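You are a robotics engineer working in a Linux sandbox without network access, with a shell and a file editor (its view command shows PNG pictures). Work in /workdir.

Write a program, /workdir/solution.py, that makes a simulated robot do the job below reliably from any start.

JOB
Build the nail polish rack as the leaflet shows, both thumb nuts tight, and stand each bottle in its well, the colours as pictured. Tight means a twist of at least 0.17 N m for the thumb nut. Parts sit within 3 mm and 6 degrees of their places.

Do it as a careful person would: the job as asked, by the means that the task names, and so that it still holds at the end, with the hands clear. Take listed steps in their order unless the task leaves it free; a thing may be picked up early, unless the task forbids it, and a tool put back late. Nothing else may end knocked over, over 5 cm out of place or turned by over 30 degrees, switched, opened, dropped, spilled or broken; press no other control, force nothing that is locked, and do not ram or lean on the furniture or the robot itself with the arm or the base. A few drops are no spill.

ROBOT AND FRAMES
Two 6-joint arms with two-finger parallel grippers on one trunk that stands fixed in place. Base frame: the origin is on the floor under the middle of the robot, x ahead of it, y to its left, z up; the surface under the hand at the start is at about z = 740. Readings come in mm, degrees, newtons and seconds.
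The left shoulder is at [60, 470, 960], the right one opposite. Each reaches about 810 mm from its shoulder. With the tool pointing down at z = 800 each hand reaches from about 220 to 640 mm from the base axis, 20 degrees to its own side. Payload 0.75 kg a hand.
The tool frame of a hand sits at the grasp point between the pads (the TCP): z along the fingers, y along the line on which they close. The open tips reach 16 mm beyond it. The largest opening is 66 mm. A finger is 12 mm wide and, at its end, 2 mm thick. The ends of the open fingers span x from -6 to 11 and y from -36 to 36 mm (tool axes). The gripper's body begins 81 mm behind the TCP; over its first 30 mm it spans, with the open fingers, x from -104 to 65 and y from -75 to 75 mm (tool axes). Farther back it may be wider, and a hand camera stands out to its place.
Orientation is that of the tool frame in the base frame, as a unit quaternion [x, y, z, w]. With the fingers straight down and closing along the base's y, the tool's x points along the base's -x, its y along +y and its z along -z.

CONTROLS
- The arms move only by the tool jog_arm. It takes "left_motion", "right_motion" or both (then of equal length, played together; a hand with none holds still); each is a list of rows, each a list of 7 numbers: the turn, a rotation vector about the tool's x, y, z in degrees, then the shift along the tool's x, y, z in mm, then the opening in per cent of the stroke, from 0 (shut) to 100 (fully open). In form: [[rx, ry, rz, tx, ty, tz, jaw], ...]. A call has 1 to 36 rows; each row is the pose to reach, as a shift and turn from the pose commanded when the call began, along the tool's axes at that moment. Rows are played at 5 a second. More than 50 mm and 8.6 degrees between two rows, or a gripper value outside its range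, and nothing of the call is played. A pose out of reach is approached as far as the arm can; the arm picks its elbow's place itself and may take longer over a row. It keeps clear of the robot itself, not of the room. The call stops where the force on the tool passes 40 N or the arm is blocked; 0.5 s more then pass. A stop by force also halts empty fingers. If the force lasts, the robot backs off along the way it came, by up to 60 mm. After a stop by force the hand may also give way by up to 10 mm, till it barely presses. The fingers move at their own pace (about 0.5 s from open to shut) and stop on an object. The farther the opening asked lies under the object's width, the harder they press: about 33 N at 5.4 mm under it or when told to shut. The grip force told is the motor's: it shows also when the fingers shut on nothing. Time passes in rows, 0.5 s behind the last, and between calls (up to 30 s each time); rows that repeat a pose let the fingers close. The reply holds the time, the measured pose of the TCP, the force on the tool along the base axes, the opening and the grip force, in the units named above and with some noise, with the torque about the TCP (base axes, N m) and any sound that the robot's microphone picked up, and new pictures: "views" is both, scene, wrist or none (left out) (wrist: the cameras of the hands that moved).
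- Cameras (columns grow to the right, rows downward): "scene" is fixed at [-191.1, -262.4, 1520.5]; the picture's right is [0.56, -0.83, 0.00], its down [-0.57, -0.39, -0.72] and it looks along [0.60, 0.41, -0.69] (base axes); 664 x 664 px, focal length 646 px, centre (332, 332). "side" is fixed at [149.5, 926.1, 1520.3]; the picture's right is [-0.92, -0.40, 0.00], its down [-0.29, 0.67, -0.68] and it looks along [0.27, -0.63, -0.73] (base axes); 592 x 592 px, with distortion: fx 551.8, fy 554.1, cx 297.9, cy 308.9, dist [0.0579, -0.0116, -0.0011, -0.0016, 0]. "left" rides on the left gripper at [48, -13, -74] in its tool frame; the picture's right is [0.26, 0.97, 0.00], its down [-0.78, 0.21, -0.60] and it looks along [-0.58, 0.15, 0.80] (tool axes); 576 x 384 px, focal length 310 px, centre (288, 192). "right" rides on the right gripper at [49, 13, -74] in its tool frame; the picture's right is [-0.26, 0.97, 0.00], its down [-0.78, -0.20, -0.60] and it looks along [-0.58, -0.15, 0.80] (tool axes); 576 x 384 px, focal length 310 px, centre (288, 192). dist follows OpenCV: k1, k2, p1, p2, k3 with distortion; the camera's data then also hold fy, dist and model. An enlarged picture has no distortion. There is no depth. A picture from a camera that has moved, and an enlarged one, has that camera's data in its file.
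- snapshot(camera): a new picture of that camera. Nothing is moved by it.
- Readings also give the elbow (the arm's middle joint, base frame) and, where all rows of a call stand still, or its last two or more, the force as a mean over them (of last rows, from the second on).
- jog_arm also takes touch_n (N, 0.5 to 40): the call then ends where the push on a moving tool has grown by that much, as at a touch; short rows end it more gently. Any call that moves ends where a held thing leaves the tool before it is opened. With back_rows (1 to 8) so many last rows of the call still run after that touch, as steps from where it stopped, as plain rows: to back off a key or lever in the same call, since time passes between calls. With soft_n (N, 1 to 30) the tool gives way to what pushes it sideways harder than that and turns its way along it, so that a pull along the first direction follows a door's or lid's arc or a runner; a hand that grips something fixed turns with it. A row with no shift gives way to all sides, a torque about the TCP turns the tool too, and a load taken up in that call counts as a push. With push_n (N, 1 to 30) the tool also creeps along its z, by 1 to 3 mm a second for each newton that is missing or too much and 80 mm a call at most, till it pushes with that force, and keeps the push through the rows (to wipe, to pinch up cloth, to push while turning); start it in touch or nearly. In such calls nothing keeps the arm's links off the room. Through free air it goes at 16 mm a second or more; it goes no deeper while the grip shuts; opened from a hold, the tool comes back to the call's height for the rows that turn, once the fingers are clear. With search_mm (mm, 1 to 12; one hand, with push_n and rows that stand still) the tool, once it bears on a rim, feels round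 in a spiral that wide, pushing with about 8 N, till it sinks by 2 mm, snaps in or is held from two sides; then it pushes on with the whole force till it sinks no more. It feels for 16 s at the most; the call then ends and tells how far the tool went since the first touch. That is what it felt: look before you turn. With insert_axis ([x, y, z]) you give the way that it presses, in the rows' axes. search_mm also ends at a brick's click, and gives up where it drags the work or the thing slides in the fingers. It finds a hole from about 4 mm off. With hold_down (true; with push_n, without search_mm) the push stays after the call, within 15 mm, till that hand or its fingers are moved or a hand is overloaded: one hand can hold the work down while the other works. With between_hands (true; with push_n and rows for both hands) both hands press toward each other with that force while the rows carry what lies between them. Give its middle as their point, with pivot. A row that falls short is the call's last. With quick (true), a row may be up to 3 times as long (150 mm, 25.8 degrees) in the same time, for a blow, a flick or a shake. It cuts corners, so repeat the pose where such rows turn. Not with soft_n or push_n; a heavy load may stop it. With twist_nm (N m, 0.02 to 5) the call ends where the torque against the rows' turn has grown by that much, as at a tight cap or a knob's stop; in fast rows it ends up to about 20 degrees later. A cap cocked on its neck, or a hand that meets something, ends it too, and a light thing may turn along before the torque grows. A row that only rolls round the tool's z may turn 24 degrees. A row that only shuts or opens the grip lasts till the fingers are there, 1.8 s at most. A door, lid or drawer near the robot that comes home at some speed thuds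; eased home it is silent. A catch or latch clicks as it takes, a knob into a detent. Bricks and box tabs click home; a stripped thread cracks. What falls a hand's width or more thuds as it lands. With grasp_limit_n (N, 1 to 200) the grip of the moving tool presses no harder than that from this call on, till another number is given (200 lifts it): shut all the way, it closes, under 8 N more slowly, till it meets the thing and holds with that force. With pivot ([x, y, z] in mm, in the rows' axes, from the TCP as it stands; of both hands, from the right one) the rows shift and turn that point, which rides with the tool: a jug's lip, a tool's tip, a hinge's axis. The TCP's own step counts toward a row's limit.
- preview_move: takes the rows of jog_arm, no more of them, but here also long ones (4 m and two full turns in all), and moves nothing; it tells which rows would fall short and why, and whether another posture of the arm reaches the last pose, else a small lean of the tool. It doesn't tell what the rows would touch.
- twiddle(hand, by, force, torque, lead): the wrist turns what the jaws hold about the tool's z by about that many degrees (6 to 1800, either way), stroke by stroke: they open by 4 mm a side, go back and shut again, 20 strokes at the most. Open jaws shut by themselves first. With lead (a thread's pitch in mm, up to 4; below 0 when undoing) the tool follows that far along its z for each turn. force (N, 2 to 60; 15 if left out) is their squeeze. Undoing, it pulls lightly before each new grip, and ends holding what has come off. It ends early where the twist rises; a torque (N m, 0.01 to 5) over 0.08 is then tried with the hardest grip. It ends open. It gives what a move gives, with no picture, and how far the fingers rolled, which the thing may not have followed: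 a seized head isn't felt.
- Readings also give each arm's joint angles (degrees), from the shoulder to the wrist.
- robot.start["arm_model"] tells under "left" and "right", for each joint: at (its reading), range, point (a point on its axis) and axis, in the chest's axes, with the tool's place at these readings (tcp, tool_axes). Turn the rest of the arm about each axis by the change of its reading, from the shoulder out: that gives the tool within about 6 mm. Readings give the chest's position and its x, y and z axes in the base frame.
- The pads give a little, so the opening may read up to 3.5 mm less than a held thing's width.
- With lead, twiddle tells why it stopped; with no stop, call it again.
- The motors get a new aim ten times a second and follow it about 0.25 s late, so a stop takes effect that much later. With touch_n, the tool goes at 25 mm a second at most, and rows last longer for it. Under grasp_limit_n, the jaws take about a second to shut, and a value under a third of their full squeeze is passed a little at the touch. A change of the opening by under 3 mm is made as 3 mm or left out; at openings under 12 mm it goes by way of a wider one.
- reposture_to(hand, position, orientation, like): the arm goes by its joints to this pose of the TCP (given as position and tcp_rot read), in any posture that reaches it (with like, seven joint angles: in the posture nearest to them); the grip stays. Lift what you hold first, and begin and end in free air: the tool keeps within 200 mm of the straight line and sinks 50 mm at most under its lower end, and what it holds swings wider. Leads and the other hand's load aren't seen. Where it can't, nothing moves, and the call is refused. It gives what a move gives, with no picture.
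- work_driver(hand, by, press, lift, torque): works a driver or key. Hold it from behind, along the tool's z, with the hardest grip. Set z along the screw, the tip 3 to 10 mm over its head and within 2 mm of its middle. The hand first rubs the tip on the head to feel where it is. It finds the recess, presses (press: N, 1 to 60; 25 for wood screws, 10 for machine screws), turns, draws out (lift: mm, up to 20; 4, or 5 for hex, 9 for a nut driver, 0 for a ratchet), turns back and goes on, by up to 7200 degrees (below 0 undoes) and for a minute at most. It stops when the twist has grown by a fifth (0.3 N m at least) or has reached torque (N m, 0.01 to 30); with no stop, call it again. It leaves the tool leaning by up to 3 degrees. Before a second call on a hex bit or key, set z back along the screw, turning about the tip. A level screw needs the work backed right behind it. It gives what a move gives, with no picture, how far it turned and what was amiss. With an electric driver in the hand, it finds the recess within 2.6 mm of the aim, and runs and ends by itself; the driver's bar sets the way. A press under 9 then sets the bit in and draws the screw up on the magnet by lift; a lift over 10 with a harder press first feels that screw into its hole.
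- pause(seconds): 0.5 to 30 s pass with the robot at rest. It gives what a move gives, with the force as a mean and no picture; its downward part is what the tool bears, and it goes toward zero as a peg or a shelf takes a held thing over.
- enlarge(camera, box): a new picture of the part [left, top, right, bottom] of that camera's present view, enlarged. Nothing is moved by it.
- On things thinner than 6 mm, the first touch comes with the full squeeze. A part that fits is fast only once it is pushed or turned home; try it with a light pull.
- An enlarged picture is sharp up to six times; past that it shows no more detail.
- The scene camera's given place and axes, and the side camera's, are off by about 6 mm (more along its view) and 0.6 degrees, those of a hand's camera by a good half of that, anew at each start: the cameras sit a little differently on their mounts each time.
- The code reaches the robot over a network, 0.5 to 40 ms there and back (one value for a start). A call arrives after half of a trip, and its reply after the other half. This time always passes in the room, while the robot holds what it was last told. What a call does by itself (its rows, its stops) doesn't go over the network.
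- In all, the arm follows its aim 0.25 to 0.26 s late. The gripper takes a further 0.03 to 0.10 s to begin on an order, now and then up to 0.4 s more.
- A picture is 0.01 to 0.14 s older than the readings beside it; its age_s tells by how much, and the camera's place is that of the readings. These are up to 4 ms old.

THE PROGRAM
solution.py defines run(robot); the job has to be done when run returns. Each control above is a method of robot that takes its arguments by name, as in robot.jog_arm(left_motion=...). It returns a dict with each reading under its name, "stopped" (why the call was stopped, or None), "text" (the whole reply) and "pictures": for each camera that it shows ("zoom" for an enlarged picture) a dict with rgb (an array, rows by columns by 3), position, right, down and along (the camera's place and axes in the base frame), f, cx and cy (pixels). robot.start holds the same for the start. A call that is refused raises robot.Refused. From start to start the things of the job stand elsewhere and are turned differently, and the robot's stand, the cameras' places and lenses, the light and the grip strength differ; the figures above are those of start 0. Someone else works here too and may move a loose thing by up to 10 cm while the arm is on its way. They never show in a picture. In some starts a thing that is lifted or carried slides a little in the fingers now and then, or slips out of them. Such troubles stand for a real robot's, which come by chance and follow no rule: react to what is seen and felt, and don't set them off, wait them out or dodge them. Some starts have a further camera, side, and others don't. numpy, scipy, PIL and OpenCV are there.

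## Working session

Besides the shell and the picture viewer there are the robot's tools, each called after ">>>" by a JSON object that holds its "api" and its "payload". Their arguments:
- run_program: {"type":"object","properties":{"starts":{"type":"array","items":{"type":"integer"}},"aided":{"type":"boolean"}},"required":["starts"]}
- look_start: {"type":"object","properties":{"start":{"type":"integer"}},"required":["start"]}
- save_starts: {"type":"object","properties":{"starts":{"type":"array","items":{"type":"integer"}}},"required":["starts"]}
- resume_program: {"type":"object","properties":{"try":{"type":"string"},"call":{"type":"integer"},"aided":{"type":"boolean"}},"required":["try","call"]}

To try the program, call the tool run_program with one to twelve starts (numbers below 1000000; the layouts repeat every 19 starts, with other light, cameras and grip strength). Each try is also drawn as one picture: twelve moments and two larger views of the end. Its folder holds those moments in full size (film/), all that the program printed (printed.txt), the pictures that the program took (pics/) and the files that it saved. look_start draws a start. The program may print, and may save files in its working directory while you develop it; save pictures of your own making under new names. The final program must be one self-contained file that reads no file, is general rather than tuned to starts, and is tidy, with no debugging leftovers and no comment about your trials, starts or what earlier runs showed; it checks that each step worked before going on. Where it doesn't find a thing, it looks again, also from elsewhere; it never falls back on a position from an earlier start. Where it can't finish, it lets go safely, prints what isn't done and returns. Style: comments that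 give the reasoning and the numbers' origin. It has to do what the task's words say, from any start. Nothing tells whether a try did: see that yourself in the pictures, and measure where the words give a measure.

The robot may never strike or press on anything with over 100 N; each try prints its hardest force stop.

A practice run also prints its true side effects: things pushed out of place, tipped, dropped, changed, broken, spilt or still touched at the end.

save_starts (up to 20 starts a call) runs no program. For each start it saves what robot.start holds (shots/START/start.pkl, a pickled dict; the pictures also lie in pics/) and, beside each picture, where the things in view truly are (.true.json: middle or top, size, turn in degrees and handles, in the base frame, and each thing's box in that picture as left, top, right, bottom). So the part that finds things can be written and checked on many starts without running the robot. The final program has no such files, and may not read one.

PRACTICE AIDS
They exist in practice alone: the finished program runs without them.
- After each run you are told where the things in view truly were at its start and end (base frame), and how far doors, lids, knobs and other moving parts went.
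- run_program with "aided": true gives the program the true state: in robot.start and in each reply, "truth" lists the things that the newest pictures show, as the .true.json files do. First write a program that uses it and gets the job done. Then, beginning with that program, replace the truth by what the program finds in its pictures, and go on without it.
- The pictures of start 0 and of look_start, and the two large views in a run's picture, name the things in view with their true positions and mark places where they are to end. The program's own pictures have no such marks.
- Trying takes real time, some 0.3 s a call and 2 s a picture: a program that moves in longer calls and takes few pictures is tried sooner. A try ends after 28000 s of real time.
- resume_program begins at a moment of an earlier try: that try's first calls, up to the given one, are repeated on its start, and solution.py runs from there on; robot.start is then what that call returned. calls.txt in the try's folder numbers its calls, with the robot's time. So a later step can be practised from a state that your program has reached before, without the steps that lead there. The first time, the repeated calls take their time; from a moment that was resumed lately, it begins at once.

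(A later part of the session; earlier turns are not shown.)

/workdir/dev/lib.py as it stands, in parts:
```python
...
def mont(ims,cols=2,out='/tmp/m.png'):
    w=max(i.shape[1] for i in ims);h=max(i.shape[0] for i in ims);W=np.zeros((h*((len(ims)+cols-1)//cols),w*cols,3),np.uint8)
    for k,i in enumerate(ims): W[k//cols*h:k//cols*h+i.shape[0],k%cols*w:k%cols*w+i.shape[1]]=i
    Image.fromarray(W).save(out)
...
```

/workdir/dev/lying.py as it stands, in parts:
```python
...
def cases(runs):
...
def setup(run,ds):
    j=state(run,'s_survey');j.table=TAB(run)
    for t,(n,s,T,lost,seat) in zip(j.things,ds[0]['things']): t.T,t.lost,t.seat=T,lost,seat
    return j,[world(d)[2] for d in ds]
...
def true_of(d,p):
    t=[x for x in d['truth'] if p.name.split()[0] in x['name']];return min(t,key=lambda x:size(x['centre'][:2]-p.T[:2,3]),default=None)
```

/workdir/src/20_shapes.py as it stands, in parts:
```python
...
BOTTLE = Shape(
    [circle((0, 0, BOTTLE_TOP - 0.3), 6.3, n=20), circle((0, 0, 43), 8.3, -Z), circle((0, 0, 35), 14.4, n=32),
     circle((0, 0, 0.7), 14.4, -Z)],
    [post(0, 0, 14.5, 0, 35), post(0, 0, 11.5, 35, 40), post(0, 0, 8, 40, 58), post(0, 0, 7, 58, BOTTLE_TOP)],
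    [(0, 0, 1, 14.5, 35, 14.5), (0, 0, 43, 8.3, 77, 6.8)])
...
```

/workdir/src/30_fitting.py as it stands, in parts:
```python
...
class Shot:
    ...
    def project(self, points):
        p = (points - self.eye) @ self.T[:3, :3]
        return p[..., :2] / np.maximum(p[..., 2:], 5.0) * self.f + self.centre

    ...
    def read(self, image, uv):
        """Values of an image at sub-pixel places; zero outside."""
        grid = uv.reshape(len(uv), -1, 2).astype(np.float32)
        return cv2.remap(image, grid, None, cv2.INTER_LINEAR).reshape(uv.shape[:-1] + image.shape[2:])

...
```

```bash
cd /workdir; cat src/80_job.py src/90_run.py
```

```text
# ----------------------------------------------------------------- the job

# With the hand upright and above the studs an arm reaches 577 mm from its shoulder.
EASY_STRETCH, FULL_STRETCH = 545, 570
# The points of the base over which the hand has to stand upright: the studs and the holds on sides and tiers.
KEY_POINTS = np.array([(x, y, 0) for x in (-SLOT_X, 0, SLOT_X) for y in (SLOT_Y + PIN_Y, SLOT_Y + 18)])
SLIDING_ROOM = 20
# Where to aim, beside the measured place, at each new try to get a part in (mm).
PECKS = ((0, 0), (0, 0), (0, 0), (1.2, 0), (-1.2, 0), (0, 1.2), (0, -1.2))
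# The stop on twist leaves the wrist's friction out, so even the last of these passes 0.17 N m.
TWISTS = (0.25, 0.24, 0.23, 0.22, 0.21, 0.2, 0.19)


def way_through(*poses):
    """Poses along straight legs through the given ones, some 25 mm apart at the base's ends."""
    way = [poses[0]]
    for A, B in itertools.pairwise(poses):
        v = gap(B, A)
        way += [nudge(A, v * k) for k in np.linspace(0, 1, round((size(v[:3]) + 2 * abs(v[5])) / 25) + 1)[1:]]
    return way


def effort(T, spare=0):
    """What the stretching costs, in handlings of a part, if the rack is built at T."""
    far = np.array([stretch(hand, put(T, KEY_POINTS)) for hand in HANDS])
    # The kit lies by the left arm. If need be, the right one is passed the parts for its end.
    for most, passing in ((far[0].max(), 0), (far.min(0).max(), 10)):
        if most < FULL_STRETCH - spare:
            return max(0, most - EASY_STRETCH) / 12 + passing
    return math.inf


def finished(T, last):
    """The solids of a rack at T that is built as far as the parts of the shape `last`."""
    end = max(k for k, step in enumerate(STEPS) if step.shape is last) + 1
    return moved(T, BASE.solids) + [s for step in STEPS[:end] for s in moved(T @ step.seat, step.shape.solids)]


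class Job(Handling):
    # ---- step 1: the base, where the left hand can work all over it

    def way_for_base(self):
        """The way to a place for the base that costs least in stretching, sliding and clearing up."""
        B, best = self.base.T, (math.inf, None)
        corners = np.array([(x, y, 0) for x in (-115, 115) for y in (-82.5, 82.5)])
        things = [self.holder, self.leaflet] + [part for part in self.loose if part.shape is not SIDE]
        outlines = [put(thing.T, outline_balls(thing.shape)[:, :3]) for thing in things]
        outlines = [points[points[:, 2] < TABLE + 6] + 10 * Z for points in outlines]
        points, firsts = np.vstack(outlines), np.cumsum([0] + [len(points) for points in outlines[:-1]])

        def gaps(way):
            return np.minimum.reduceat(clearance(points, [s for T in way for s in moved(T, BASE.solids)]), firsts)

        def overhang(T):
            return clearance(put(T, corners), self.table).max()

        # The farther the rack is from the right arm, the more bottles have to be passed over.
        wanted, options = np.minimum(gaps([B]) - 3, SLIDING_ROOM), [(effort(B) + stretch('right', B[:3, 3]) / 80, B)]
        for x, y, angle in itertools.product(range(260, 520, 10), range(-40, 330, 10), (0, 12, -12, 25, -25)):
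            T = frame((x, y, TABLE), yaw=yaw_of(B) + angle)
            if overhang(T) < max(0, overhang(B)):
                options.append((effort(T, 8) + 1 + apart(T, B) / 200 + abs(angle) / 12 + stretch('right', T[:3, 3]) / 80, T))
        for cost, T in sorted(options, key=lambda option: option[0]):
            if cost >= best[0]:
                break
            corner = frame((T[0, 3], B[1, 3], TABLE), T[:3, :3])
            for way, detour in ((way_through(B, T), 0), (way_through(B, corner, T), 0.3)):
                hit = gaps(way) < wanted
                if not hit[:2].any() and cost + detour + hit.sum() < best[0]:
                    best = cost + detour + hit.sum(), way
        if best[1] is None:
            raise Trouble('there is no place for the base within reach')
        return best[1]

    def clear_for(self, way):
        """Moves the parts that lie in the base's way, or that the finished rack would shut in."""
        swept = [s for T in way for s in moved(T, BASE.solids)]
        for part in sorted(self.loose, key=lambda part: part.T[0, 3]):
            points = put(part.T, outline_balls(part.shape)[:, :3])
            in_way = clearance(points, swept).min() < min(SLIDING_ROOM, clearance(points, self.base.solids).min()) - 4
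            rack = finished(way[-1], part.shape)
            solids = rack + self.holder.solids + self.leaflet.solids
            if in_way or all(self.best_hold(arm, part, part.T, None, solids)[1] is None for arm in self.arms):
                if not self.shift(part, swept + rack) and in_way:
                    raise Trouble(f'the {part.name} lies in the way of the base')

    def best_pinch(self, way):
        """The arm, the hold on one of the base's end walls and the part of the way that it can slide it."""
        solids, best = self.solids(self.base), (math.inf,)
        pinches = [hold for x in (-108.2, 108.2) for y in (0, 20, -15, 45)
                   for hold in holds((x, y, BASE_TOP), (90, -90), SLIGHT + STEEP[:1], 13.5, 25)]
        for arm, hold in itertools.product(self.arms, pinches):
            strains = []
            for T in way:
                strains.append(self.strain(arm, T @ hold.tool, raised(T @ hold.tool, 45), hold.opening, solids))
                if strains[-1] == math.inf:
                    strains.pop()
                    break
            if len(strains) > 1:
                # Pulled by its leading end the base follows; pushed, it tends to swing out.
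                lead = put(way[0] @ hold.tool, PAD)[:2] - way[0][:2, 3]
                cost = (100 * (len(way) - len(strains)) + max(strains) + abs(hold.tilt) / 2
                        - 20 * unit(lead) @ unit(way[-1][:2, 3] - way[0][:2, 3]))
                if cost < best[0]:
                    best = cost, arm, hold, way[:len(strains)]
        if len(best) == 1:
            raise Trouble('the base cannot be taken hold of')
        return best[1:]

    def slide_base(self, way):
        """Slides the base by the wall beside a slot. It is too heavy to lift by one end, and it lags
        and turns in the fingers, so the camera steers it."""
        arm, hold, way = self.best_pinch(way)
        arm.jaw = hold.opening
        self.go(arm, raised(self.base.T @ hold.tool, 45))
        self.see_rack_or_fail(arm.shot())
        tool = self.base.T @ hold.tool @ frame(-2.5 * X)  # the blades lie beside the wrist's axis
        arm.glide(raised(tool, 16), 12)
        arm.settle(raised(tool, 16), PAD, 1.0, 1.5)
        arm.glide(tool, 6)
        arm.set_jaw(0)
        if abs(arm.opening - hold.width) > 2.5:
            raise Trouble('the fingers have missed the wall of the base')
        self.touched, wall = True, inv(arm.pose) @ self.base.T
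        for arm_ in self.arms:
            arm_.practised = False
        pad = put(inv(wall), PAD)
        for ahead in way[2:-1:2] + way[-1:] * 2:
            lag = np.clip(wrap(yaw_of(arm.pose @ wall) - yaw_of(self.base.T)), -10, 10)
            ahead = ahead @ frame(pad, yaw=lag) @ frame(-pad)
            lead = 3 * unit(put(ahead, pad) - put(arm.pose, PAD)) * (1, 1, 0)
            arm.glide(nudge(ahead @ inv(wall), np.r_[lead, 0, 0, 0]), 6, hold=3, free=False)
            guess = upright(arm.pose @ wall @ frame(pad, yaw=-lag) @ frame(-pad), TABLE)
            shot = arm.shot()
            starts = [guess @ frame(pad, yaw=angle) @ frame(-pad) for angle in (0, 4, -4, 9, -9)]
            found = max((fit(shot, BASE, T, (4, 4, 0.5, 0.3, 0.3, 4), self.solids(self.base), 5) for T in starts),
                        key=lambda found: found.count)
            self.move_rack(upright(found.T, TABLE) if found.good(0.6, 20) else guess)
            print('slide', gap(way[-1], self.base.T)[[0, 1, 5]], (put(self.base.T, pad) - put(arm.pose, PAD)), lag, found.share, found.count, arm.opening, arm.reading('contact_force'))
            if size(put(way[-1], pad) - put(self.base.T, pad)) < 6 and abs(gap(way[-1], self.base.T)[5]) < 3 or not found.good(0.6, 20):
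                break
        arm.relax()
        arm.set_jaw(hold.opening)
        arm.glide(raised(arm.pose, 45), 10, hold=0, free=False)
        shot = self.look(arm, self.base.T[:3, 3], 960)
        self.base.lost = not (shot and self.see_rack(shot, 20, LOOSE))

    def place_base(self):
        for _ in range(5):
            self.find_lost()
            way = [self.base.T] if effort(self.base.T) < 10 else self.way_for_base()
            self.clear_for(way)
            if len(way) == 1:
                return
            self.slide_base(way)
        raise Trouble('the base does not come within reach')

    # ---- steps 2 to 8: one part after the other

    def see_rack_or_fail(self, shot):
        if shot is None or not (self.see_rack(shot) or self.see_rack(shot, 20, LOOSE)):
            self.base.lost = True
            raise Trouble('the rack is not where it was')

    def fetch(self, step):
        """Returns the arm that holds the part for a step, in a way that lets it put the part in."""
        for tries in range(5):
            self.find_lost()
            target, most = self.base.T @ step.seat, MOST_TILT[step.shape]
            for arm in self.arms:
                if arm.load:
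                    tool = inv(arm.grip)
                    if (arm.load.name == step.name and -tool[2, 2] > math.cos(math.radians(most + 8))
                            and self.best_drop(arm, arm.load, tool, arm.width, target, self.solids())[0] < math.inf):
                        return arm
                    self.put_aside(arm)
            parts = [part for part in self.loose if part.name == step.name]
            options = [(*self.best_hold(arm, part, part.T, target, self.solids(part), most), arm, part)
                       for part in parts for arm in self.arms]
            cost, hold, arm, part = min(options, key=lambda option: option[0])
            # Passing a bottle on is worth it where that saves 25 degrees of tilt, or as much other strain.
            awkward = cost > 50 and tries == 0 and step.shape is BOTTLE
            if (hold is None or awkward) and self.bring_nearer(parts, target, cost - 25):
                continue
            if hold is None:
                self.make_room(parts)
                continue
            if not arm.practised:
                self.study_rack(arm)
            self.pick(arm, part, hold)
            return arm
        raise Trouble(f'the {step.name} cannot be got into a hand')

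    def bring_nearer(self, parts, target, limit):
        """Stands one of the parts where an arm can take it to the target."""
        return any(self.shift(part, onward=(taker, target), limit=limit)
                   for taker in sorted(self.arms, key=lambda arm: stretch(arm.hand, target[:3, 3]))
                   for part in sorted(parts, key=lambda part: stretch(taker.hand, part.T[:3, 3])))

    def make_room(self, parts):
        """Takes away a neighbour that keeps the hands from one of the parts."""
        for part in parts:
            for other in sorted(self.loose, key=lambda other: apart(other.T, part.T))[1:4]:
                solids, room = self.solids(part, other), [post(*part.T[:2, 3], 130, TABLE, TABLE + 12)]
                if any(self.best_hold(arm, part, part.T, None, solids)[1] for arm in self.arms) and self.shift(other, room):
                    return
        raise Trouble(f'the {parts[0].name} is out of reach')

    def height_in_hand(self, arm, seat):
        """How far the load's highest end is above its seat."""
        ends = {TIER: [(-SLOT_X, 0, 0), (SLOT_X, 0, 0)], SIDE: [(0, -44, 0), (0, 44, 0)]}.get(arm.load.shape, [(0, 0, 0)])
        return put(inv(self.base.T @ seat) @ arm.pose @ arm.grip, ends)[:, 2].max()

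    def enter_straight(self, arm, S, rise):
        """Hovers over the place, trims the aim there, and lowers the load over the pins or into the hole."""
        foot, is_tier = arm.grip[:3, 3], arm.load.shape is TIER
        touching = raised(S @ inv(arm.grip), rise)
        arm.glide(raised(touching, 4), 6)
        arm.settle(touching, foot, 0.45, 0.2 if is_tier else 4, hover=4)
        arm.land(foot, S[2, 3] + rise - 6.5, rock=1.2 * is_tier)

    def enter_by_corner(self, arm, S, rise):
        """A side fits its slot with 0.5 mm to spare. Tipped, its lowest corner finds the slot from
        2 mm off; it is then drawn into the slot's corner and righted there."""
        sx, sy = np.sign(put(inv(S), SHOULDER[arm.hand])[:2])
        corner = np.array([6 * sx, 48 * sy, 0])

        def tool(inside_x, inside_y, height, along, across):
            place = (sx * (6.4 - inside_x), sy * (48.4 - inside_y), rise + height)
            return S @ frame(place, turn(0, -sy * along) @ turn(1, sx * across)) @ frame(-corner) @ inv(arm.grip)

        arm.glide(tool(2.2, 3, 5, 4, 6), 8)
        arm.settle(tool(2.2, 3, 5, 4, 6), put(arm.grip, corner), 0.8, 0.5)
        for pose in ((2.2, 3, -5, 4, 6), (-1.2, -1.2, -6, 4, 6), (-0.3, -1.2, -7, 4, 0), (0, -0.8, -9, 0, 0)):
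            arm.glide(tool(*pose), 3, hold=1, free=False)

    def insert(self, arm, step):
        """Gets the load into its seat, or a nut onto its stud, and leaves the fingers shut on it."""
        part = arm.load
        # How far above its seat the part first touches the rack.
        rise = {SIDE: BASE_TOP - SLOT_FLOOR, BOTTLE: WELL_DEPTH, NUT: STUD_TOP - STEP_HIGH - TIER_TOP,
                TIER: PIN_TOP - STEP_LOW if step.seat is LOWER_TIER else STUD_TOP - STEP_HIGH}[part.shape]
        seat = inv(self.base.T) @ self.best_drop(arm, part, inv(arm.grip), arm.width, self.base.T @ step.seat,
                                                 self.solids())[1]
        # The lower tier passes the sides' upper steps with 2 mm to spare, so it comes from the front.
        aside = frame((0, -8 * (step.seat is LOWER_TIER), rise + 25))
        for peck in PECKS:
            self.go(arm, self.base.T @ aside @ seat @ inv(arm.grip))
            shot = arm.shot()
            self.measure_grip(shot)
            if not self.see_rack(shot):  # the load may hide most of it
                self.see_rack_or_fail(self.look(arm, self.base.T[:3, 3], 1040))
                self.go(arm, self.base.T @ aside @ seat @ inv(arm.grip))
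            S = self.base.T @ frame((*peck, 0)) @ seat
            self.touched = True
            (self.enter_by_corner if part.shape is SIDE else self.enter_straight)(arm, S, rise)
            self.measure_grip(arm.shot())
            print('entered', part.name, gap(arm.pose @ arm.grip, self.base.T @ seat), round(self.height_in_hand(arm, seat) - rise, 1), arm.reading('contact_force'))
            if self.height_in_hand(arm, seat) < rise - 2:
                if part.shape is NUT:
                    return seat
                arm.glide(raised(S @ inv(arm.grip), -6), 4, free=False)
                print('home', round(self.height_in_hand(arm, seat), 1), arm.reading('contact_force'))
                if self.height_in_hand(arm, seat) < 3:
                    return seat
            arm.glide(raised(arm.pose, rise + 10 - put(inv(S) @ arm.pose, arm.grip[:3, 3])[2]), 4, free=False)
        self.put_aside(arm)
        raise Trouble(f'the {part.name} does not go in')

    def tighten(self, arm, nut):
        """Spins a nut down in strokes, then turns it slowly till the twist is reached."""
        def stroke(angle, step, twist):
            arm.set_jaw(34)
            arm.roll(-150 - arm.rolled, 23)
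            arm.sync()
            # The fingertips, 16 mm beyond the TCP, stay 4 mm over the tier.
            arm.settle(frame(nut.T[:3, 3] + 20 * Z, down(yaw_of(arm.pose) + 180)), PAD, 0.8, 5)
            arm.set_jaw(0)
            if abs(arm.opening - 23.7) > 2:
                raise Trouble('the fingers have missed the nut')
            stopped = arm.roll(angle, step, twist_nm=twist) or ''
            print('stroke', twist, round(arm.rolled), arm.reading('ft_torque'), stopped[:40])
            # Fingers that jump over the nut's flutes are told as a thing that has left the tool.
            if stopped and 'torque' not in stopped and 'left the tool' not in stopped:
                raise Trouble(f'the {arm.hand} arm was stopped: {stopped}')
            return stopped

        twists = list(TWISTS)
        for _ in range(16):  # 6 mm of thread with a pitch of 1 mm take 7 or 8 strokes
            if stroke(300, 18, 0.08):
                if 'torque' in stroke(70, 2, twists[0]):
                    break
                twists = twists[1:] or twists
        else:
            raise Trouble('the nut does not get tight')
        arm.relax()
        arm.set_jaw(38)
        arm.glide(self.lifted(arm, arm.pose, nut.T[2, 3] + 55), 10, hold=3, free=False)

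    def go_to_nut(self, nut):
        """Brings an open hand round a nut that is on its stud already, and returns the arm."""
        arm = min(self.arms, key=lambda arm: stretch(arm.hand, nut.T[:3, 3]))
        tool = frame(nut.T[:3, 3] + 20 * Z, down(azimuth(arm.hand, nut.T[:3, 3])))
        arm.jaw = 48
        self.go(arm, raised(tool, 35))
        self.see_rack_or_fail(arm.shot())
        arm.glide(frame(nut.T[:3, 3] + 20 * Z, tool[:3, :3]), 6)
        return arm

    # ---- checking

    def seen_seated(self, shots, part):
        """Whether a picture shows a built part within the 3 mm and 6 degrees that the task allows."""
        others = self.in_the_way(part)
        for view in best_views(shots, part.shape, part.T, others):
            found = fit(view, part.shape, part.T, (1.5, 1.5, 3, 2, 2, 2), others, 5)
            print('misfit', part.name, round(found.share, 2), found.count, gap(found.T, part.T))
            if found.good(0.6, 15) and size(gap(found.T, part.T)[:3]) < 3 and lean_of(found.T) < 6:
                return True
        return False

    def check(self, part, shots):
        """Looks at a built part from more sides till it is seen in its seat. If it isn't there it counts
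        as loose again, except for a nut that is still on its stud."""
        for swing in (0, 50, -50, None):
            if self.seen_seated(shots, part):
                return
            if swing is not None:
                shots += self.look_at_rack(put(part.T, part.shape.height / 2 * Z), swing)
        fits = [confirm(shots, part.shape, raised(part.T, dz), self.in_the_way(part), ASKEW) for dz in (0, 6, 12)]
        found = max(fits, key=lambda found: found.share)
        if not found.good(0.6, 25):
            part.seat, part.lost = None, True
        elif part.shape is not NUT:
            part.seat, part.T = None, found.T
        raise Trouble(f'the {part.name} is not in its place')

    def look_at_rack(self, point, swing):
        """A list with one picture of a point of the rack, or none if no free hand can take it."""
        for arm in sorted(self.arms, key=lambda arm: stretch(arm.hand, point)):
            shot = None if arm.load else self.look(arm, point, max(point[2] + 95, 950), swing, (20, 10, 30, 0, 40))
            if shot:
                self.see_rack_or_fail(shot)
                return [shot]
        return []

    # ---- the whole job

    def part_in(self, step):
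        return next((part for part in self.built if size((part.seat - step.seat)[:3, 3]) < 1), None)

    def do(self, step):
        """Does one step, or takes it up where an earlier try has left it."""
        self.find_lost()
        part = self.part_in(step)
        if part is None:
            arm = self.fetch(step)
            part, seat = arm.load, self.insert(arm, step)
            part.seat, part.T = seat, self.base.T @ seat
            if part.shape is NUT:
                arm.load = arm.grip = None
                arm.roll(150 - arm.rolled, 14)  # starts the thread before the fingers first let go
                self.tighten(arm, part)
            else:
                self.let_go(arm)
            shots = [arm.shot()]
            self.see_rack(shots[0])
        elif part.shape is NUT:
            with contextlib.suppress(Trouble):
                self.check(part, [])
            if part.lost:
                raise Trouble('the nut has come off its stud')
            self.tighten(self.go_to_nut(part), part)
            shots = []
        else:
            shots = []
        self.check(part, shots)

    def inspect(self):
        """Checks that later steps have left every bottle in its well, and puts back any that isn't."""
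        self.find_lost()
        shots = [shot for swing in (40, -40) for shot in self.look_at_rack(put(self.base.T, 90 * Z), swing)]
        for step in STEPS:
            if self.part_in(step) is None:
                self.do(step)
            elif step.shape is BOTTLE:
                self.check(self.part_in(step), shots)

    def attempt(self, action, *arguments):
        for _ in range(6):
            try:
                return action(*arguments)
            except Trouble as trouble:
                print(f'{self.last["time"]:.0f} s: {trouble}')
                with contextlib.suppress(Trouble):
                    self.get_clear()
        raise Trouble('too many tries')

    def build(self):
        done = 0
        try:
            self.attempt(self.survey)
            self.attempt(self.place_base)
            for step in STEPS:
                self.attempt(self.do, step)
                done += 1
            self.attempt(self.inspect)
            print('The rack is built, both nuts are tight and all bottles are in their wells.')
        except Trouble:
            missing = [step.name for k, step in enumerate(STEPS) if k >= done or self.part_in(step) is None]
            print('Not done:', ', '.join(missing) or 'the last check')
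        finally:
            self.finish()

    def finish(self):
        """Stands down whatever is still held, and takes both hands away."""
        for arm in self.arms:
            for _ in range(3):
                with contextlib.suppress(Trouble):
                    self.get_clear()
                    if arm.load:
                        self.put_aside(arm)
                    self.park(arm)
                    break


def run(robot):
    Job(robot).build()
```

```bash
cd /workdir; for f in b.sh l.sh sub.py lib.py lying.py e3.py rec.py state.py full.py; do echo "#### $f"; cat dev/$f; done
```

```text
#### b.sh
#!/bin/bash
cd /workdir; cat src/*.py dev/rec.py dev/state.py dev/full.py "$@" > solution.py; python3 -m py_compile solution.py
#### l.sh
#!/bin/bash
# l.sh run [from-pattern [to-pattern]]
sed -n "/${2:-.}/,/${3:-^XXX}/p" /workdir/runs/$1*/log.txt | sed 's/array//g; s/np.float64//g; s/  */ /g; s/\[ /[/g' | grep -v 'stroke 0.08 1[45]. .*False' | cut -c1-${W:-130}
#### sub.py
def sub(p,*pairs):
    p='/workdir/src/'+p;s=open(p).read()
    for a,b in pairs:
        assert s.count(a)==1,(p,a,s.count(a));s=s.replace(a,b)
    open(p,'w').write(s)
def cut(p,a,b,new):
    p='/workdir/src/'+p;s=open(p).read();assert s.count(a)==1,(a,s.count(a));i=s.index(a);j=s.index(b,i+1) if b else len(s)
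    open(p,'w').write(s[:i]+new+s[j:])
#### lib.py
import glob,pickle,json,sys,os
from PIL import Image
for f in sorted(glob.glob('/workdir/src/*.py')): exec(compile(open(f).read(),f,'exec'))
np.set_printoptions(suppress=True,linewidth=220,precision=2)
def rd(run): return pickle.load(open(f'/workdir/runs/{run}/log.pkl','rb'))
def readT(d,h): return frame(d[h+'_position'],Rotation.from_quat(d[h+'_tcp_rot']).as_matrix())
def camT(c):
    u,_,vt=np.linalg.svd(np.array([c['right'],c['down'],c['along']]).T);return frame(c['position'],u@vt)
def pic(f):
    j=json.load(open(f[:-4]+'.json'));j['rgb']=np.array(Image.open(f).convert('RGB'));return j
def draw(shot,items,z=1.5,gamma=.75,mask=True):
    im=((shot.rgb/255.)**gamma*255).astype(np.uint8)
    if mask: im[...,2][shot.free==0]=110
    im=cv2.resize(im,None,fx=z,fy=z,interpolation=cv2.INTER_CUBIC)
    for it in items:
        E=shot.visible(*it)
        if len(E)==0: continue
        uv,n,o,s=shot.find_edges(E,2)
        for p,ok in zip(uv,(abs(o)<1)&(s>3.5)):
            cv2.circle(im,tuple(int(a) for a in np.round(((p+.5)*z-.5)*8)),7,(0,255,0) if ok else (255,0,0),-1,cv2.LINE_AA,3)
    return im
def mont(ims,cols=2,out='/tmp/m.png'):
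    w=max(i.shape[1] for i in ims);h=max(i.shape[0] for i in ims);W=np.zeros((h*((len(ims)+cols-1)//cols),w*cols,3),np.uint8)
    for k,i in enumerate(ims): W[k//cols*h:k//cols*h+i.shape[0],k%cols*w:k%cols*w+i.shape[1]]=i
    Image.fromarray(W).save(out)
def shots_of(run,state,cam='left'):
    n,arms,th,rest=pickle.load(open('/workdir/runs/'+state,'rb'));A=arms[HANDS.index(cam)]
    log=rd(run);files=sorted(glob.glob(f'/workdir/runs/{run}/pics/*_{cam}.png'));out=[]
    ent=[];last=None
    for nme,a,d,_ in log:
        if cam+'_position' in d: last=d
        if nme=='snapshot' and a['camera']==cam: ent.append(last)
    for f,d in zip(files[-len(ent):],ent):
        arm=Arm.__new__(Arm);arm.hand=cam;arm.offsets=A['offsets'];arm.mount=A['mount'];arm.job=type('J',(),{'last':d})
        s=arm.shot(pic(f));s.file=f;out.append(s)
    return out,th
def survey(run,cal=True):
    D=pickle.load(open(f'/workdir/runs/{run}/survey.pkl','rb'));out=[]
    for d in D['data']:
        off,m,g=D['arms'][d['hand']];tool=tool_at(d['hand'],d['joints']+off*cal)
        s=Shot(d['pic'],tool@(m if cal else g));s.tool=tool;s.tag=d['tag'];s.hand=d['hand'];s.truth=d['truth']
        s.cover([put(tool,h) for h in finger_hulls(d["opening"])])
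        out.append(s)
    return out,D
SHAPES=[BASE,SIDE,TIER,NUT,BOTTLE,HOLDER,LEAFLET]
def shots(run):
    run=glob.glob(f'/workdir/runs/{run}*')[0];f=open(run+'/shots.pkl','rb');out={}
    while 1:
        try: d=pickle.load(f)
        except EOFError: break
        out[d['call']]=d
    log=pickle.load(open(run+'/log.pkl','rb'));files=sorted(glob.glob(run+'/pics/*.png'),key=lambda f:int(os.path.basename(f).split('_')[0]))
    for h in HANDS:
        fs=[x for x in files if x.endswith(h+'.png')];ds=[d for d in out.values() if d['hand']==h]
        for d,x in zip(ds[::-1],fs[::-1]): d['file']=x
    return out
def world(d):
    "a Job as it was at this picture, and the shot"
    st=pickle.load(open('/workdir/shots/0/start.pkl','rb'));j=Job(type('R',(),{'start':st}))
    for t,(n,s,T,lost,seat) in zip(j.things,d['things']): t.T,t.lost,t.seat=T,lost,seat
    arm=j.arms[HANDS.index(d['hand'])];arm.__class__=type('A',(Arm,),{'pose':d['tool'],'opening':d['opening'],'joints':joints_for(arm.hand,d['tool'])})
    arm.mount=d['mount'];arm.grip=d['grip'];arm.load=None if d['load'] is None else j.things[d['load']]
    return j,arm,arm.shot(pic(d['file']))
import re
def state(run,name,call=None):
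    import traceback
    exec(open('/workdir/dev/state.py').read(),globals())
    run=os.path.basename(glob.glob(f'/workdir/runs/{run}*')[0]);st=pickle.load(open('/workdir/shots/0/start.pkl','rb'))
    j=load_state(Job,type('R',(),{'start':st}),f'{run}/{name}',False);j.log=rd(run);j.at=lambda c:setattr(j,'last',next(e[2] for e in j.log[c::-1] if 'left_position' in e[2]));j.at(j.call0 if call is None else call);return j
def scatter(p,xl,yl,title='',W=290,H=190,gy=.5):
    im=np.full((H,W,3),255,np.uint8);P=lambda x,y:(int((x-xl[0])/(xl[1]-xl[0])*W),int(H-(y-yl[0])/(yl[1]-yl[0])*H))
    for y in np.arange(math.ceil(yl[0]/gy)*gy,yl[1],gy): cv2.line(im,P(xl[0],y),P(xl[1],y),(120,)*3 if abs(y)<1e-6 else (225,)*3)
    for x,y,c in p: cv2.circle(im,P(x,y),2,[(0,0,255),(255,0,0),(0,160,0),(0,0,0)][int(c)],-1)
    cv2.putText(im,f'{title} x{xl} y{yl}',(2,11),0,.36,(0,0,0));im[-1]=0;im[:,-1]=0;return im
#### lying.py
exec(open('/workdir/dev/lib.py').read());import time
def cases(runs):
    for run in runs:
        S=shots(run);cs=sorted(S);groups=[];prev=None
        for c in cs:
            d=S[c];lost=[i for i,t in enumerate(d['things']) if t[3]]
            if 'find_lost' in d['by'] and 'look' in d['by'] and lost:
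                if prev!=lost or c-groups[-1][1][-1]>4: groups.append((lost[0],[]))
                groups[-1][1].append(c);prev=lost
            else: prev=None
        for i,g in groups: yield run,i,[S[c] for c in g]
def setup(run,ds):
    j=state(run,'s_survey');j.table=TAB(run)
    for t,(n,s,T,lost,seat) in zip(j.things,ds[0]['things']): t.T,t.lost,t.seat=T,lost,seat
    return j,[world(d)[2] for d in ds]
@functools.cache
def TAB(run):
    for n in ('r_0','r_1','s_0'):
        try: return state(run,n).table
        except FileNotFoundError: pass
def true_of(d,p):
    t=[x for x in d['truth'] if p.name.split()[0] in x['name']];return min(t,key=lambda x:size(x['centre'][:2]-p.T[:2,3]),default=None)
#### e3.py

def truth_of(w,part,near):
    t=w.robot.snapshot(camera='scene').get('truth',[])+w.last.get('truth',[])
    t=[x for x in t if part.name.split()[-1 if part.shape is not BOTTLE else 0] in x['name']]
    x=min(t,key=lambda x:size(np.array(x['centre'][:2])-near),default=None);return x and (x['centre'],x['yaw'],x['tilt'])
def topple(w,part,rng):
    w.find_lost();solids=w.solids(part)
    c,hold,arm=min([(*w.best_hold(a,part,part.T,None,solids),a) for a in w.arms],key=lambda o:o[0])
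    if hold is None: raise Trouble('no first hold')
    room=np.minimum(distances(solids,748),-distances(w.table,TABLE)+35);ok=np.argwhere((room>65)&(abs(stretch(arm.hand,GRID)-450)<110))
    for n in range(3000):
        p=GRID[tuple(ok[rng.integers(len(ok))])]
        tip=frame(R=turn(2,rng.uniform(0,360)))@frame(R=turn(1,rng.choice([-1,1])*38));T=frame((*p,TABLE+25))@tip
        if w.strain(arm,T@hold.tool,raised(T@hold.tool,50),50,solids)<25: break
    else: raise Trouble('no place')
    w.pick(arm,part,hold);w.go(arm,raised(T@hold.tool,20));arm.glide(T@hold.tool)
    part.T=arm.pose@arm.grip;part.lost=True;arm.load=arm.grip=None;arm.set_jaw(66);w.call('pause',seconds=1);arm.glide(w.lifted(arm,arm.pose,900),25)
    w.say('DROPPED',part.name,p,truth_of(w,part,p))
def right_it(w,part):
    for _ in range(3):
        w.find_lost();w.say('found',put(part.T,part.shape.height/2*Z),round(lean_of(part.T)),truth_of(w,part,part.T[:2,3]))
        if lean_of(part.T)<5: break
        if not w.shift(part): raise Trouble('no hold')
    w.say('RIGHTED',part.name,part.T[:2,3],truth_of(w,part,part.T[:2,3]))
def main(robot):
    w=Dev(robot);w.attempt(w.survey);w.find_lost();rng=np.random.default_rng(int(abs(w.base.T[0,3]*100)))
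    Dev.tour=lambda *a:[]
    B={p.name.split()[0]:p for p in w.parts if p.shape is BOTTLE}
    for k,part in enumerate([B['white'],w.parts[0],B['black'],B[rng.choice(['yellow','orange'])],w.parts[1],B[rng.choice(['red','pink','green','blue','purple'])]]):
        try:
            topple(w,part,rng);save_state(w,f'r_{k}')
            for n in range(3):
                try: right_it(w,part);break
                except Trouble as e:
                    w.say('TROUBLE',e);w.get_clear()
                    for a in w.arms:
                        if a.load: w.put_aside(a)
                    if 'not to be seen' in str(e) or 'no hold' in str(e): raise
        except Trouble as e:
            w.say('GAVE UP',e);w.get_clear()
            for p in [p for p in w.parts if p.lost]:
                t=truth_of(w,p,p.T[:2,3]);p.found(frame((*t[0][:2],740)) if t else frame((2000,0,740)))
    w.say('END')
#### rec.py

# ---- dev harness
import pickle,time,traceback
class Rec:
    def __init__(s,robot): s.r=robot;s.start=robot.start;s.Refused=robot.Refused;s.log=[];s.add('start',{},robot.start)
    def add(s,n,a,r):
        d={k:v for k,v in r.items() if k!='pictures'};d['pics']={c:{k:v for k,v in p.items() if k!='rgb'} for c,p in r.get('pictures',{}).items()};s.log.append((n,a,d,None))
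    def __getattr__(s,n):
        def f(**a):
            r=getattr(s.r,n)(**a);s.add(n,a,r);return r
        return f
def run(robot):
    np.set_printoptions(suppress=True,linewidth=200,precision=1)
    r=Rec(robot);t=time.time()
    with open('log.txt','w',buffering=1) as f,contextlib.redirect_stdout(f):
        try: main(r)
        except Exception: print(traceback.format_exc()[-1200:])
    pickle.dump(r.log,open('log.pkl','wb'));L=open('log.txt').read().splitlines()
    print(*[l[:120] for l in L if ' s: ' in l][:8],L[-1][:150],sep='\n');print('real',round(time.time()-t))
#### state.py

SHAPES=[BASE,SIDE,TIER,NUT,BOTTLE,HOLDER,LEAFLET]
import io
def save_state(w,name):
    n=len(w.robot.log)-1+getattr(w,'call0',0)
    class P(pickle.Pickler):
        def persistent_id(s,o):
            if o is w: return('job',)
            if isinstance(o,Shape): return('shape',SHAPES.index(o))
            if isinstance(o,Thing): return('thing',w.things.index(o))
            if isinstance(o,Arm): return('arm',w.arms.index(o))
    f=open(name+'.pkl','wb');pickle.dump(n,f)
    P(f).dump(({k:v for k,v in w.__dict__.items() if k not in('robot','last')},[a.__dict__ for a in w.arms],[t.__dict__ for t in w.things]));f.close()
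    return n
def load_state(cls,robot,f,live=True):
    if live: robot.start=robot.pause(seconds=.5)
    robot.start['pictures']={h:dict(position=(0,0,0),right=X,down=Y,along=Z) for h in HANDS}
    w=cls(robot);arms,things=w.arms,w.things
    class U(pickle.Unpickler):
        def persistent_load(s,p): return w if p[0]=='job' else {'shape':SHAPES,'thing':things,'arm':arms}[p[0]][p[1]]
    f=open('/workdir/runs/'+f+'.pkl','rb');n=pickle.load(f);d,a,t=U(f).load();w.__dict__.update(d);w.call0=n
    for o,x in zip(arms+things,a+t): o.__dict__.update(x)
    return w
#### full.py

class Dev(Job):
    def say(s,*a): print(f"[{len(s.robot.log)-1+getattr(s,'call0',0)}c {s.last['time']:.0f}s]",*a)
    def attempt(s,action,*a):
        k=next((i for i,st in enumerate(STEPS) if a and st is a[0]),action.__name__)
        save_state(s,f's_{k}');s.say('====',k,a[0].name if a else '')
        r=Job.attempt(s,action,*a)
        if k=='survey': s.say('lost',[t.name for t in s.things if t.lost],*[a.offsets for a in s.arms])
        return r
    def call(s,name,**a):
        r=Job.call(s,name,**a)
        if name=='snapshot':
            s.npic=getattr(s,'npic',0)+1
            if s.sightings and a['camera'] in HANDS:
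                arm=s.arms[HANDS.index(a['camera'])]
                pickle.dump(dict(call=len(s.robot.log)-1+getattr(s,'call0',0),hand=arm.hand,tool=arm.pose,mount=arm.mount,opening=arm.opening,load=s.things.index(arm.load) if arm.load else None,grip=arm.grip,
                  things=[(t.name,SHAPES.index(t.shape),t.T,t.lost,t.seat) for t in s.things],truth=r.get('truth'),by=[f.name for f in traceback.extract_stack()[-5:-2]]),open('shots.pkl','ab'))
        for l in r.get('text','').splitlines():
            if l.startswith('heard') and 'thud' in l: s.say(l)
        return r
    def pick(s,arm,part,hold): s.say('pick',arm.hand,part.name,hold.tilt,part.T[:2,3]);Job.pick(s,arm,part,hold)
    def put_down(s,arm,place): s.say('put_down',arm.hand,place[:2,3]);Job.put_down(s,arm,place)
    def slide_base(s,way): s.say('slide_base',s.base.T[:2,3],round(yaw_of(s.base.T)),'->',way[-1][:2,3],round(yaw_of(way[-1])));Job.slide_base(s,way);s.say('slid',s.base.T[:2,3],round(yaw_of(s.base.T)),s.base.lost)
    def measure_grip(s,shot):
        g=shot.arm.grip;f=Job.measure_grip(s,shot);print('   grip',round(f.share,2),f.count,gap(f.T,g));return f
    def find_lost(s):
        l=[t.name for t in s.things if t.lost]
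        if l: s.say('find_lost',l)
        Job.find_lost(s)
def main(robot):
    w=Dev(robot);w.build();w.say('END')
```

```bash
cd /workdir; for r in 035_start82 035_start75 035_start62 035_start67; do echo "## $r"; W=170 dev/l.sh $r | grep -v grip | head -50; done
```

```text
## 035_start82
[0c 0s] ==== survey 
[45c 81s] lost [] [0.8 0.1 -0.4 -2.9 1.9 -0.8] [-0.5 -0.3 0.1 1.6 0.6 5.8]
[45c 81s] pick right white bottle 20 [562.2 -105.8]
[57c 121s] DROPPED white bottle [485. -407.5] ([481.0, -353.0, 755.0], 9.0, 90)
[57c 121s] find_lost ['white bottle']
[63c 149s] TROUBLE not to be seen: white bottle
[63c 149s] GAVE UP not to be seen: white bottle
[64c 149s] pick left side 0 [530.9 303.8]
[78c 209s] DROPPED side [435. 612.5] ([397.0, 541.0, 746.0], -74.0, 90)
[78c 209s] find_lost ['side']
[78c 209s] TROUBLE the way is out of reach
[78c 209s] find_lost ['side']
[78c 209s] TROUBLE the way is out of reach
[78c 209s] find_lost ['side']
[78c 209s] TROUBLE the way is out of reach
[78c 209s] find_lost ['side']
[78c 209s] GAVE UP the way is out of reach
[79c 209s] pick right yellow bottle 0 [457.2 -252.4]
[79c 209s] GAVE UP the way is out of reach
[79c 209s] pick left side 0 [515.6 239.6]
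[79c 209s] GAVE UP the way is out of reach
[79c 209s] pick right purple bottle 0 [325.4 -357. ]
[79c 209s] GAVE UP the way is out of reach
[79c 209s] END
## 035_start75
[0c 0s] ==== survey 
[45c 81s] lost [] [-0.4 0.2 -0.4 1.3 1. -1. ] [0.6 0. -0. -2.2 0.8 -0.7]
[45c 81s] pick left white bottle 0 [353.6 76. ]
[60c 128s] DROPPED white bottle [377.5 267.5] ([339.0, 309.0, 755.0], -121.0, 90)
[60c 128s] find_lost ['white bottle']
[65c 146s] found [338.5 308.2 754.5] 90 ([339.0, 309.0, 755.0], -121.0, 90)
[65c 146s] pick left white bottle 50 [371.1 286.7]
[69c 175s] TROUBLE the left arm has not got to where it was sent
[71c 177s] found [336.3 308.3 754.4] 90 ([339.0, 309.0, 755.0], -121.0, 90)
[71c 177s] TROUBLE no hold
[72c 179s] GAVE UP no hold
[73c 181s] pick left side 0 [556. 240.1]
[89c 210s] DROPPED side [392.5 550. ] ([366.0, 623.0, 746.0], 11.0, 90)
[89c 210s] find_lost ['side']
[92c 214s] found [364.8 621.9 745.9] 90 ([366.0, 623.0, 746.0], 11.0, 90)
[92c 214s] pick left side 50 [387.3 567.9]
[99c 239s] put_down left [397.5 565. ]
[107c 255s] found [401.5 563.5 798.5] 0 ([401.0, 565.0, 798.0], 150.0, 0)
[108c 255s] RIGHTED side [401.5 563.5] ([401.0, 565.0, 798.0], 150.0, 0)
[108c 255s] pick right black bottle 53 [651. -13.3]
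[123c 288s] DROPPED black bottle [387.5 -562.5] ([422.0, -608.0, 755.0], 32.0, 90)
[123c 288s] find_lost ['black bottle']
[129c 312s] TROUBLE not to be seen: black bottle
[129c 312s] GAVE UP not to be seen: black bottle
[130c 312s] pick right yellow bottle 0 [293.4 -243.4]
[139c 361s] heard: thud, thud, thud
[142c 365s] DROPPED yellow bottle [307.5 -95. ] ([298.0, -537.0, 15.0], 64.0, 90)
[142c 365s] find_lost ['yellow bottle']
[148c 401s] TROUBLE not to be seen: yellow bottle
[148c 401s] GAVE UP not to be seen: yellow bottle
[149c 401s] pick left side 10 [542.9 175.4]
[163c 458s] DROPPED side [417.5 195. ] ([478.0, 221.0, 761.0], 169.0, 79)
[163c 458s] find_lost ['side']
[166c 462s] found [478.5 220.8 746.1] 90 ([478.0, 221.0, 761.0], 169.0, 79)
[166c 462s] TROUBLE no hold
[166c 462s] GAVE UP no hold
[166c 462s] pick right pink bottle 0 [587.1 -290.9]
[181c 512s] DROPPED pink bottle [300. -157.5] ([303.0, -99.0, 755.0], -1.0, 90)
[181c 512s] find_lost ['pink bottle']
[186c 526s] found [301.2 -101.1 754.5] 90 ([303.0, -99.0, 755.0], -1.0, 90)
[186c 526s] pick right pink bottle 50 [300.6 -140.1]
[193c 557s] put_down right [302.5 -140. ]
[201c 572s] found [302.3 -138.8 779. ] 0 ([304.0, -136.0, 779.0], -106.0, 0)
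[202c 572s] RIGHTED pink bottle [302.3 -138.8] ([304.0, -136.0, 779.0], -106.0, 0)
[202c 572s] END
## 035_start62
[0c 0s] ==== survey 
[45c 82s] lost [] [0.2 0. -0. -0.8 1.6 -1.3] [-0.4 -0.2 0.1 0.6 2.6 -3.6]
[45c 82s] pick right white bottle 0 [314.5 -100.1]
[58c 123s] DROPPED white bottle [505. -435.] ([487.0, -390.0, 755.0], -156.0, 90)
[58c 123s] find_lost ['white bottle']
[64c 152s] TROUBLE not to be seen: white bottle
[64c 152s] GAVE UP not to be seen: white bottle
[65c 152s] pick left side 0 [490.3 341.2]
[79c 211s] DROPPED side [455. 695.] ([405.0, 750.0, 746.0], -113.0, 90)
[79c 211s] find_lost ['side']
[83c 222s] found [399.7 751.4 745.9] 90 ([405.0, 750.0, 746.0], -113.0, 90)
[83c 222s] pick left side 50 [439.4 708.4]
[89c 241s] TROUBLE the left arm was stopped: stopped in row 4 (left hand): the held thing left the tool; the commanded pose is now the measured one
[91c 244s] find_lost ['side']
[95c 251s] found [396.7 753.3 745.9] 90 ([403.0, 752.0, 746.0], -110.0, 90)
[95c 251s] pick left side 50 [437.2 711.1]
[101c 269s] put_down left [437.5 705. ]
[109c 286s] found [439.8 706.2 798.5] 0 ([447.0, 721.0, 746.0], 101.0, 90)
[110c 286s] RIGHTED side [439.8 706.2] ([447.0, 721.0, 746.0], 101.0, 90)
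[110c 286s] pick right black bottle 0 [245.7 32.4]
[125c 318s] DROPPED black bottle [302.5 -177.5] ([362.0, -178.0, 755.0], -90.0, 90)
[125c 318s] find_lost ['black bottle']
[131c 355s] TROUBLE not to be seen: black bottle
[131c 355s] GAVE UP not to be seen: black bottle
[132c 355s] pick right orange bottle 0 [249. -51.8]
[145c 409s] DROPPED orange bottle [610. -490.] ([608.0, -439.0, 755.0], -169.0, 90)
[145c 409s] find_lost ['orange bottle']
[151c 435s] TROUBLE not to be seen: orange bottle
[151c 435s] GAVE UP not to be seen: orange bottle
[152c 435s] pick left side 0 [489.6 275.2]
[166c 496s] DROPPED side [612.5 452.5] ([592.0, 527.0, 746.0], -128.0, 90)
[166c 496s] find_lost ['side']
[170c 507s] found [587. 527.6 745.8] 90 ([592.0, 527.0, 746.0], -128.0, 90)
[170c 507s] pick left side 60 [604.4 471.8]
[176c 526s] put_down left [570. 470.]
[184c 541s] found [572.6 470.5 798.5] 0 ([576.0, 469.0, 798.0], 30.0, 0)
[185c 541s] RIGHTED side [572.6 470.5] ([576.0, 469.0, 798.0], 30.0, 0)
[185c 541s] pick right red bottle 0 [447. -217.7]
[194c 559s] GAVE UP the right arm was stopped: stopped in row 4 (right hand): the held thing left the tool; the commanded pose is now the measured one
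[197c 562s] END
## 035_start67
[0c 0s] ==== survey 
[45c 80s] lost [] [0.7 0.1 -0.2 -2.1 0.5 -1.1] [-0.2 -0.2 0.3 0.5 -0.2 -2.6]
[45c 80s] pick right white bottle 20 [578. -98.8]
[58c 120s] DROPPED white bottle [445. -95.] ([460.0, -151.0, 755.0], -166.0, 90)
[58c 120s] find_lost ['white bottle']
[65c 152s] found [459.4 -149.3 754.5] 90 ([460.0, -151.0, 755.0], -166.0, 90)
[65c 152s] pick right white bottle 46 [449.6 -111.5]
[71c 177s] put_down right [457.5 -152.5]
[79c 194s] found [457.9 -150.8 779. ] 0 ([458.0, -151.0, 779.0], 143.0, 0)
[80c 194s] RIGHTED white bottle [457.9 -150.8] ([458.0, -151.0, 779.0], 143.0, 0)
[80c 194s] pick left side 0 [485.1 315. ]
[94c 227s] DROPPED side [385. 222.5] ([380.0, 156.0, 764.0], 86.0, 72)
[94c 227s] find_lost ['side']
[101c 277s] found [380.6 156. 746.1] 90 ([380.0, 156.0, 764.0], 86.0, 72)
[101c 277s] TROUBLE no hold
[101c 277s] GAVE UP no hold
[101c 277s] pick right black bottle 0 [257.2 -21.2]
[114c 331s] DROPPED black bottle [405. -535.] ([368.0, -498.0, 755.0], 22.0, 90)
[114c 331s] find_lost ['black bottle']
[119c 344s] found [369.9 -497.2 754.4] 90 ([368.0, -498.0, 755.0], 22.0, 90)
[119c 344s] pick right black bottle 50 [384.5 -533.3]
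[126c 365s] put_down right [402.5 -542.5]
[135c 384s] found [402.6 -542.4 779. ] 0 ([405.0, -542.0, 779.0], 146.0, 0)
[136c 384s] RIGHTED black bottle [402.6 -542.4] ([405.0, -542.0, 779.0], 146.0, 0)
[136c 384s] pick right orange bottle 0 [341.1 -280.8]
[150c 415s] DROPPED orange bottle [555. -280.] ([499.0, -274.0, 755.0], -94.0, 90)
[150c 415s] find_lost ['orange bottle']
[157c 456s] TROUBLE not to be seen: orange bottle
[157c 456s] GAVE UP not to be seen: orange bottle
[158c 456s] pick left side 0 [508. 253.1]
[172c 514s] DROPPED side [607.5 365. ] ([595.0, 430.0, 746.0], 153.0, 90)
[172c 514s] find_lost ['side']
[176c 525s] found [595.1 431.1 745.7] 90 ([595.0, 430.0, 746.0], 153.0, 90)
[176c 525s] pick left side 56 [605.6 373.6]
[184c 546s] put_down left [565. 400.]
[192c 561s] found [566.1 399.7 798.5] 0 ([567.0, 398.0, 798.0], 61.0, 0)
[193c 561s] RIGHTED side [566.1 399.7] ([567.0, 398.0, 798.0], 61.0, 0)
[193c 561s] pick right pink bottle 20 [669.6 -295.9]
[206c 588s] DROPPED pink bottle [320. -245.] ([297.0, -195.0, 755.0], -157.0, 90)
[206c 588s] find_lost ['pink bottle']
[212c 619s] TROUBLE not to be seen: pink bottle
[212c 619s] GAVE UP not to be seen: pink bottle
[213c 619s] END
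```

```bash
cd /workdir; cat > /tmp/t1.py <<'E'
exec(open('/workdir/dev/lying.py').read())
runs=['035_start82','035_start75','035_start62','035_start67']
ims=[]
for run,i,ds in cases(runs):
    j,S=setup(run,ds);p=j.things[i]
    if p.shape is not BOTTLE: continue
    t=true_of(ds[0],p) or true_of(ds[-1],p)
    print(run,p.name,[d['call'] for d in ds],t and (t['centre'],t['yaw'],t['tilt']))
    if t is None or t['centre'][2]<700: continue
    for s in S:
        c=s.project(np.array(t['centre'])[None])[0].round().astype(int)
        im=cv2.copyMakeBorder(s.rgb,80,80,80,80,0)[c[1]+80-60:c[1]+80+60,c[0]+80-60:c[0]+80+60]
        if im.shape[:2]!=(120,120): im=np.zeros((120,120,3),np.uint8)
        ims.append(cv2.resize(im,None,fx=2,fy=2,interpolation=cv2.INTER_CUBIC))
mont(ims,6)
E
python3 /tmp/t1.py
```

```text
035_start82 white bottle [59, 61, 63] ([481.0, -353.0, 755.0], 9.0, 90)
035_start75 white bottle [62, 64] ([339.0, 309.0, 755.0], -121.0, 90)
035_start75 black bottle [125, 127, 129] ([422.0, -608.0, 755.0], 32.0, 90)
035_start75 yellow bottle [144, 146, 148] ([298.0, -537.0, 15.0], 64.0, 90)
035_start75 pink bottle [183, 185] ([303.0, -99.0, 755.0], -1.0, 90)
035_start62 white bottle [60, 62, 64] ([487.0, -390.0, 755.0], -156.0, 90)
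035_start62 black bottle [127, 129, 131] ([362.0, -178.0, 755.0], -90.0, 90)
035_start62 orange bottle [147, 149, 151] ([608.0, -439.0, 755.0], -169.0, 90)
035_start67 white bottle [60, 62, 64] ([460.0, -151.0, 755.0], -166.0, 90)
035_start67 black bottle [116, 118] ([368.0, -498.0, 755.0], 22.0, 90)
035_start67 orange bottle [153, 155, 157] ([499.0, -274.0, 755.0], -94.0, 90)
035_start67 pink bottle [208, 210, 212] ([297.0, -195.0, 755.0], -157.0, 90)
```

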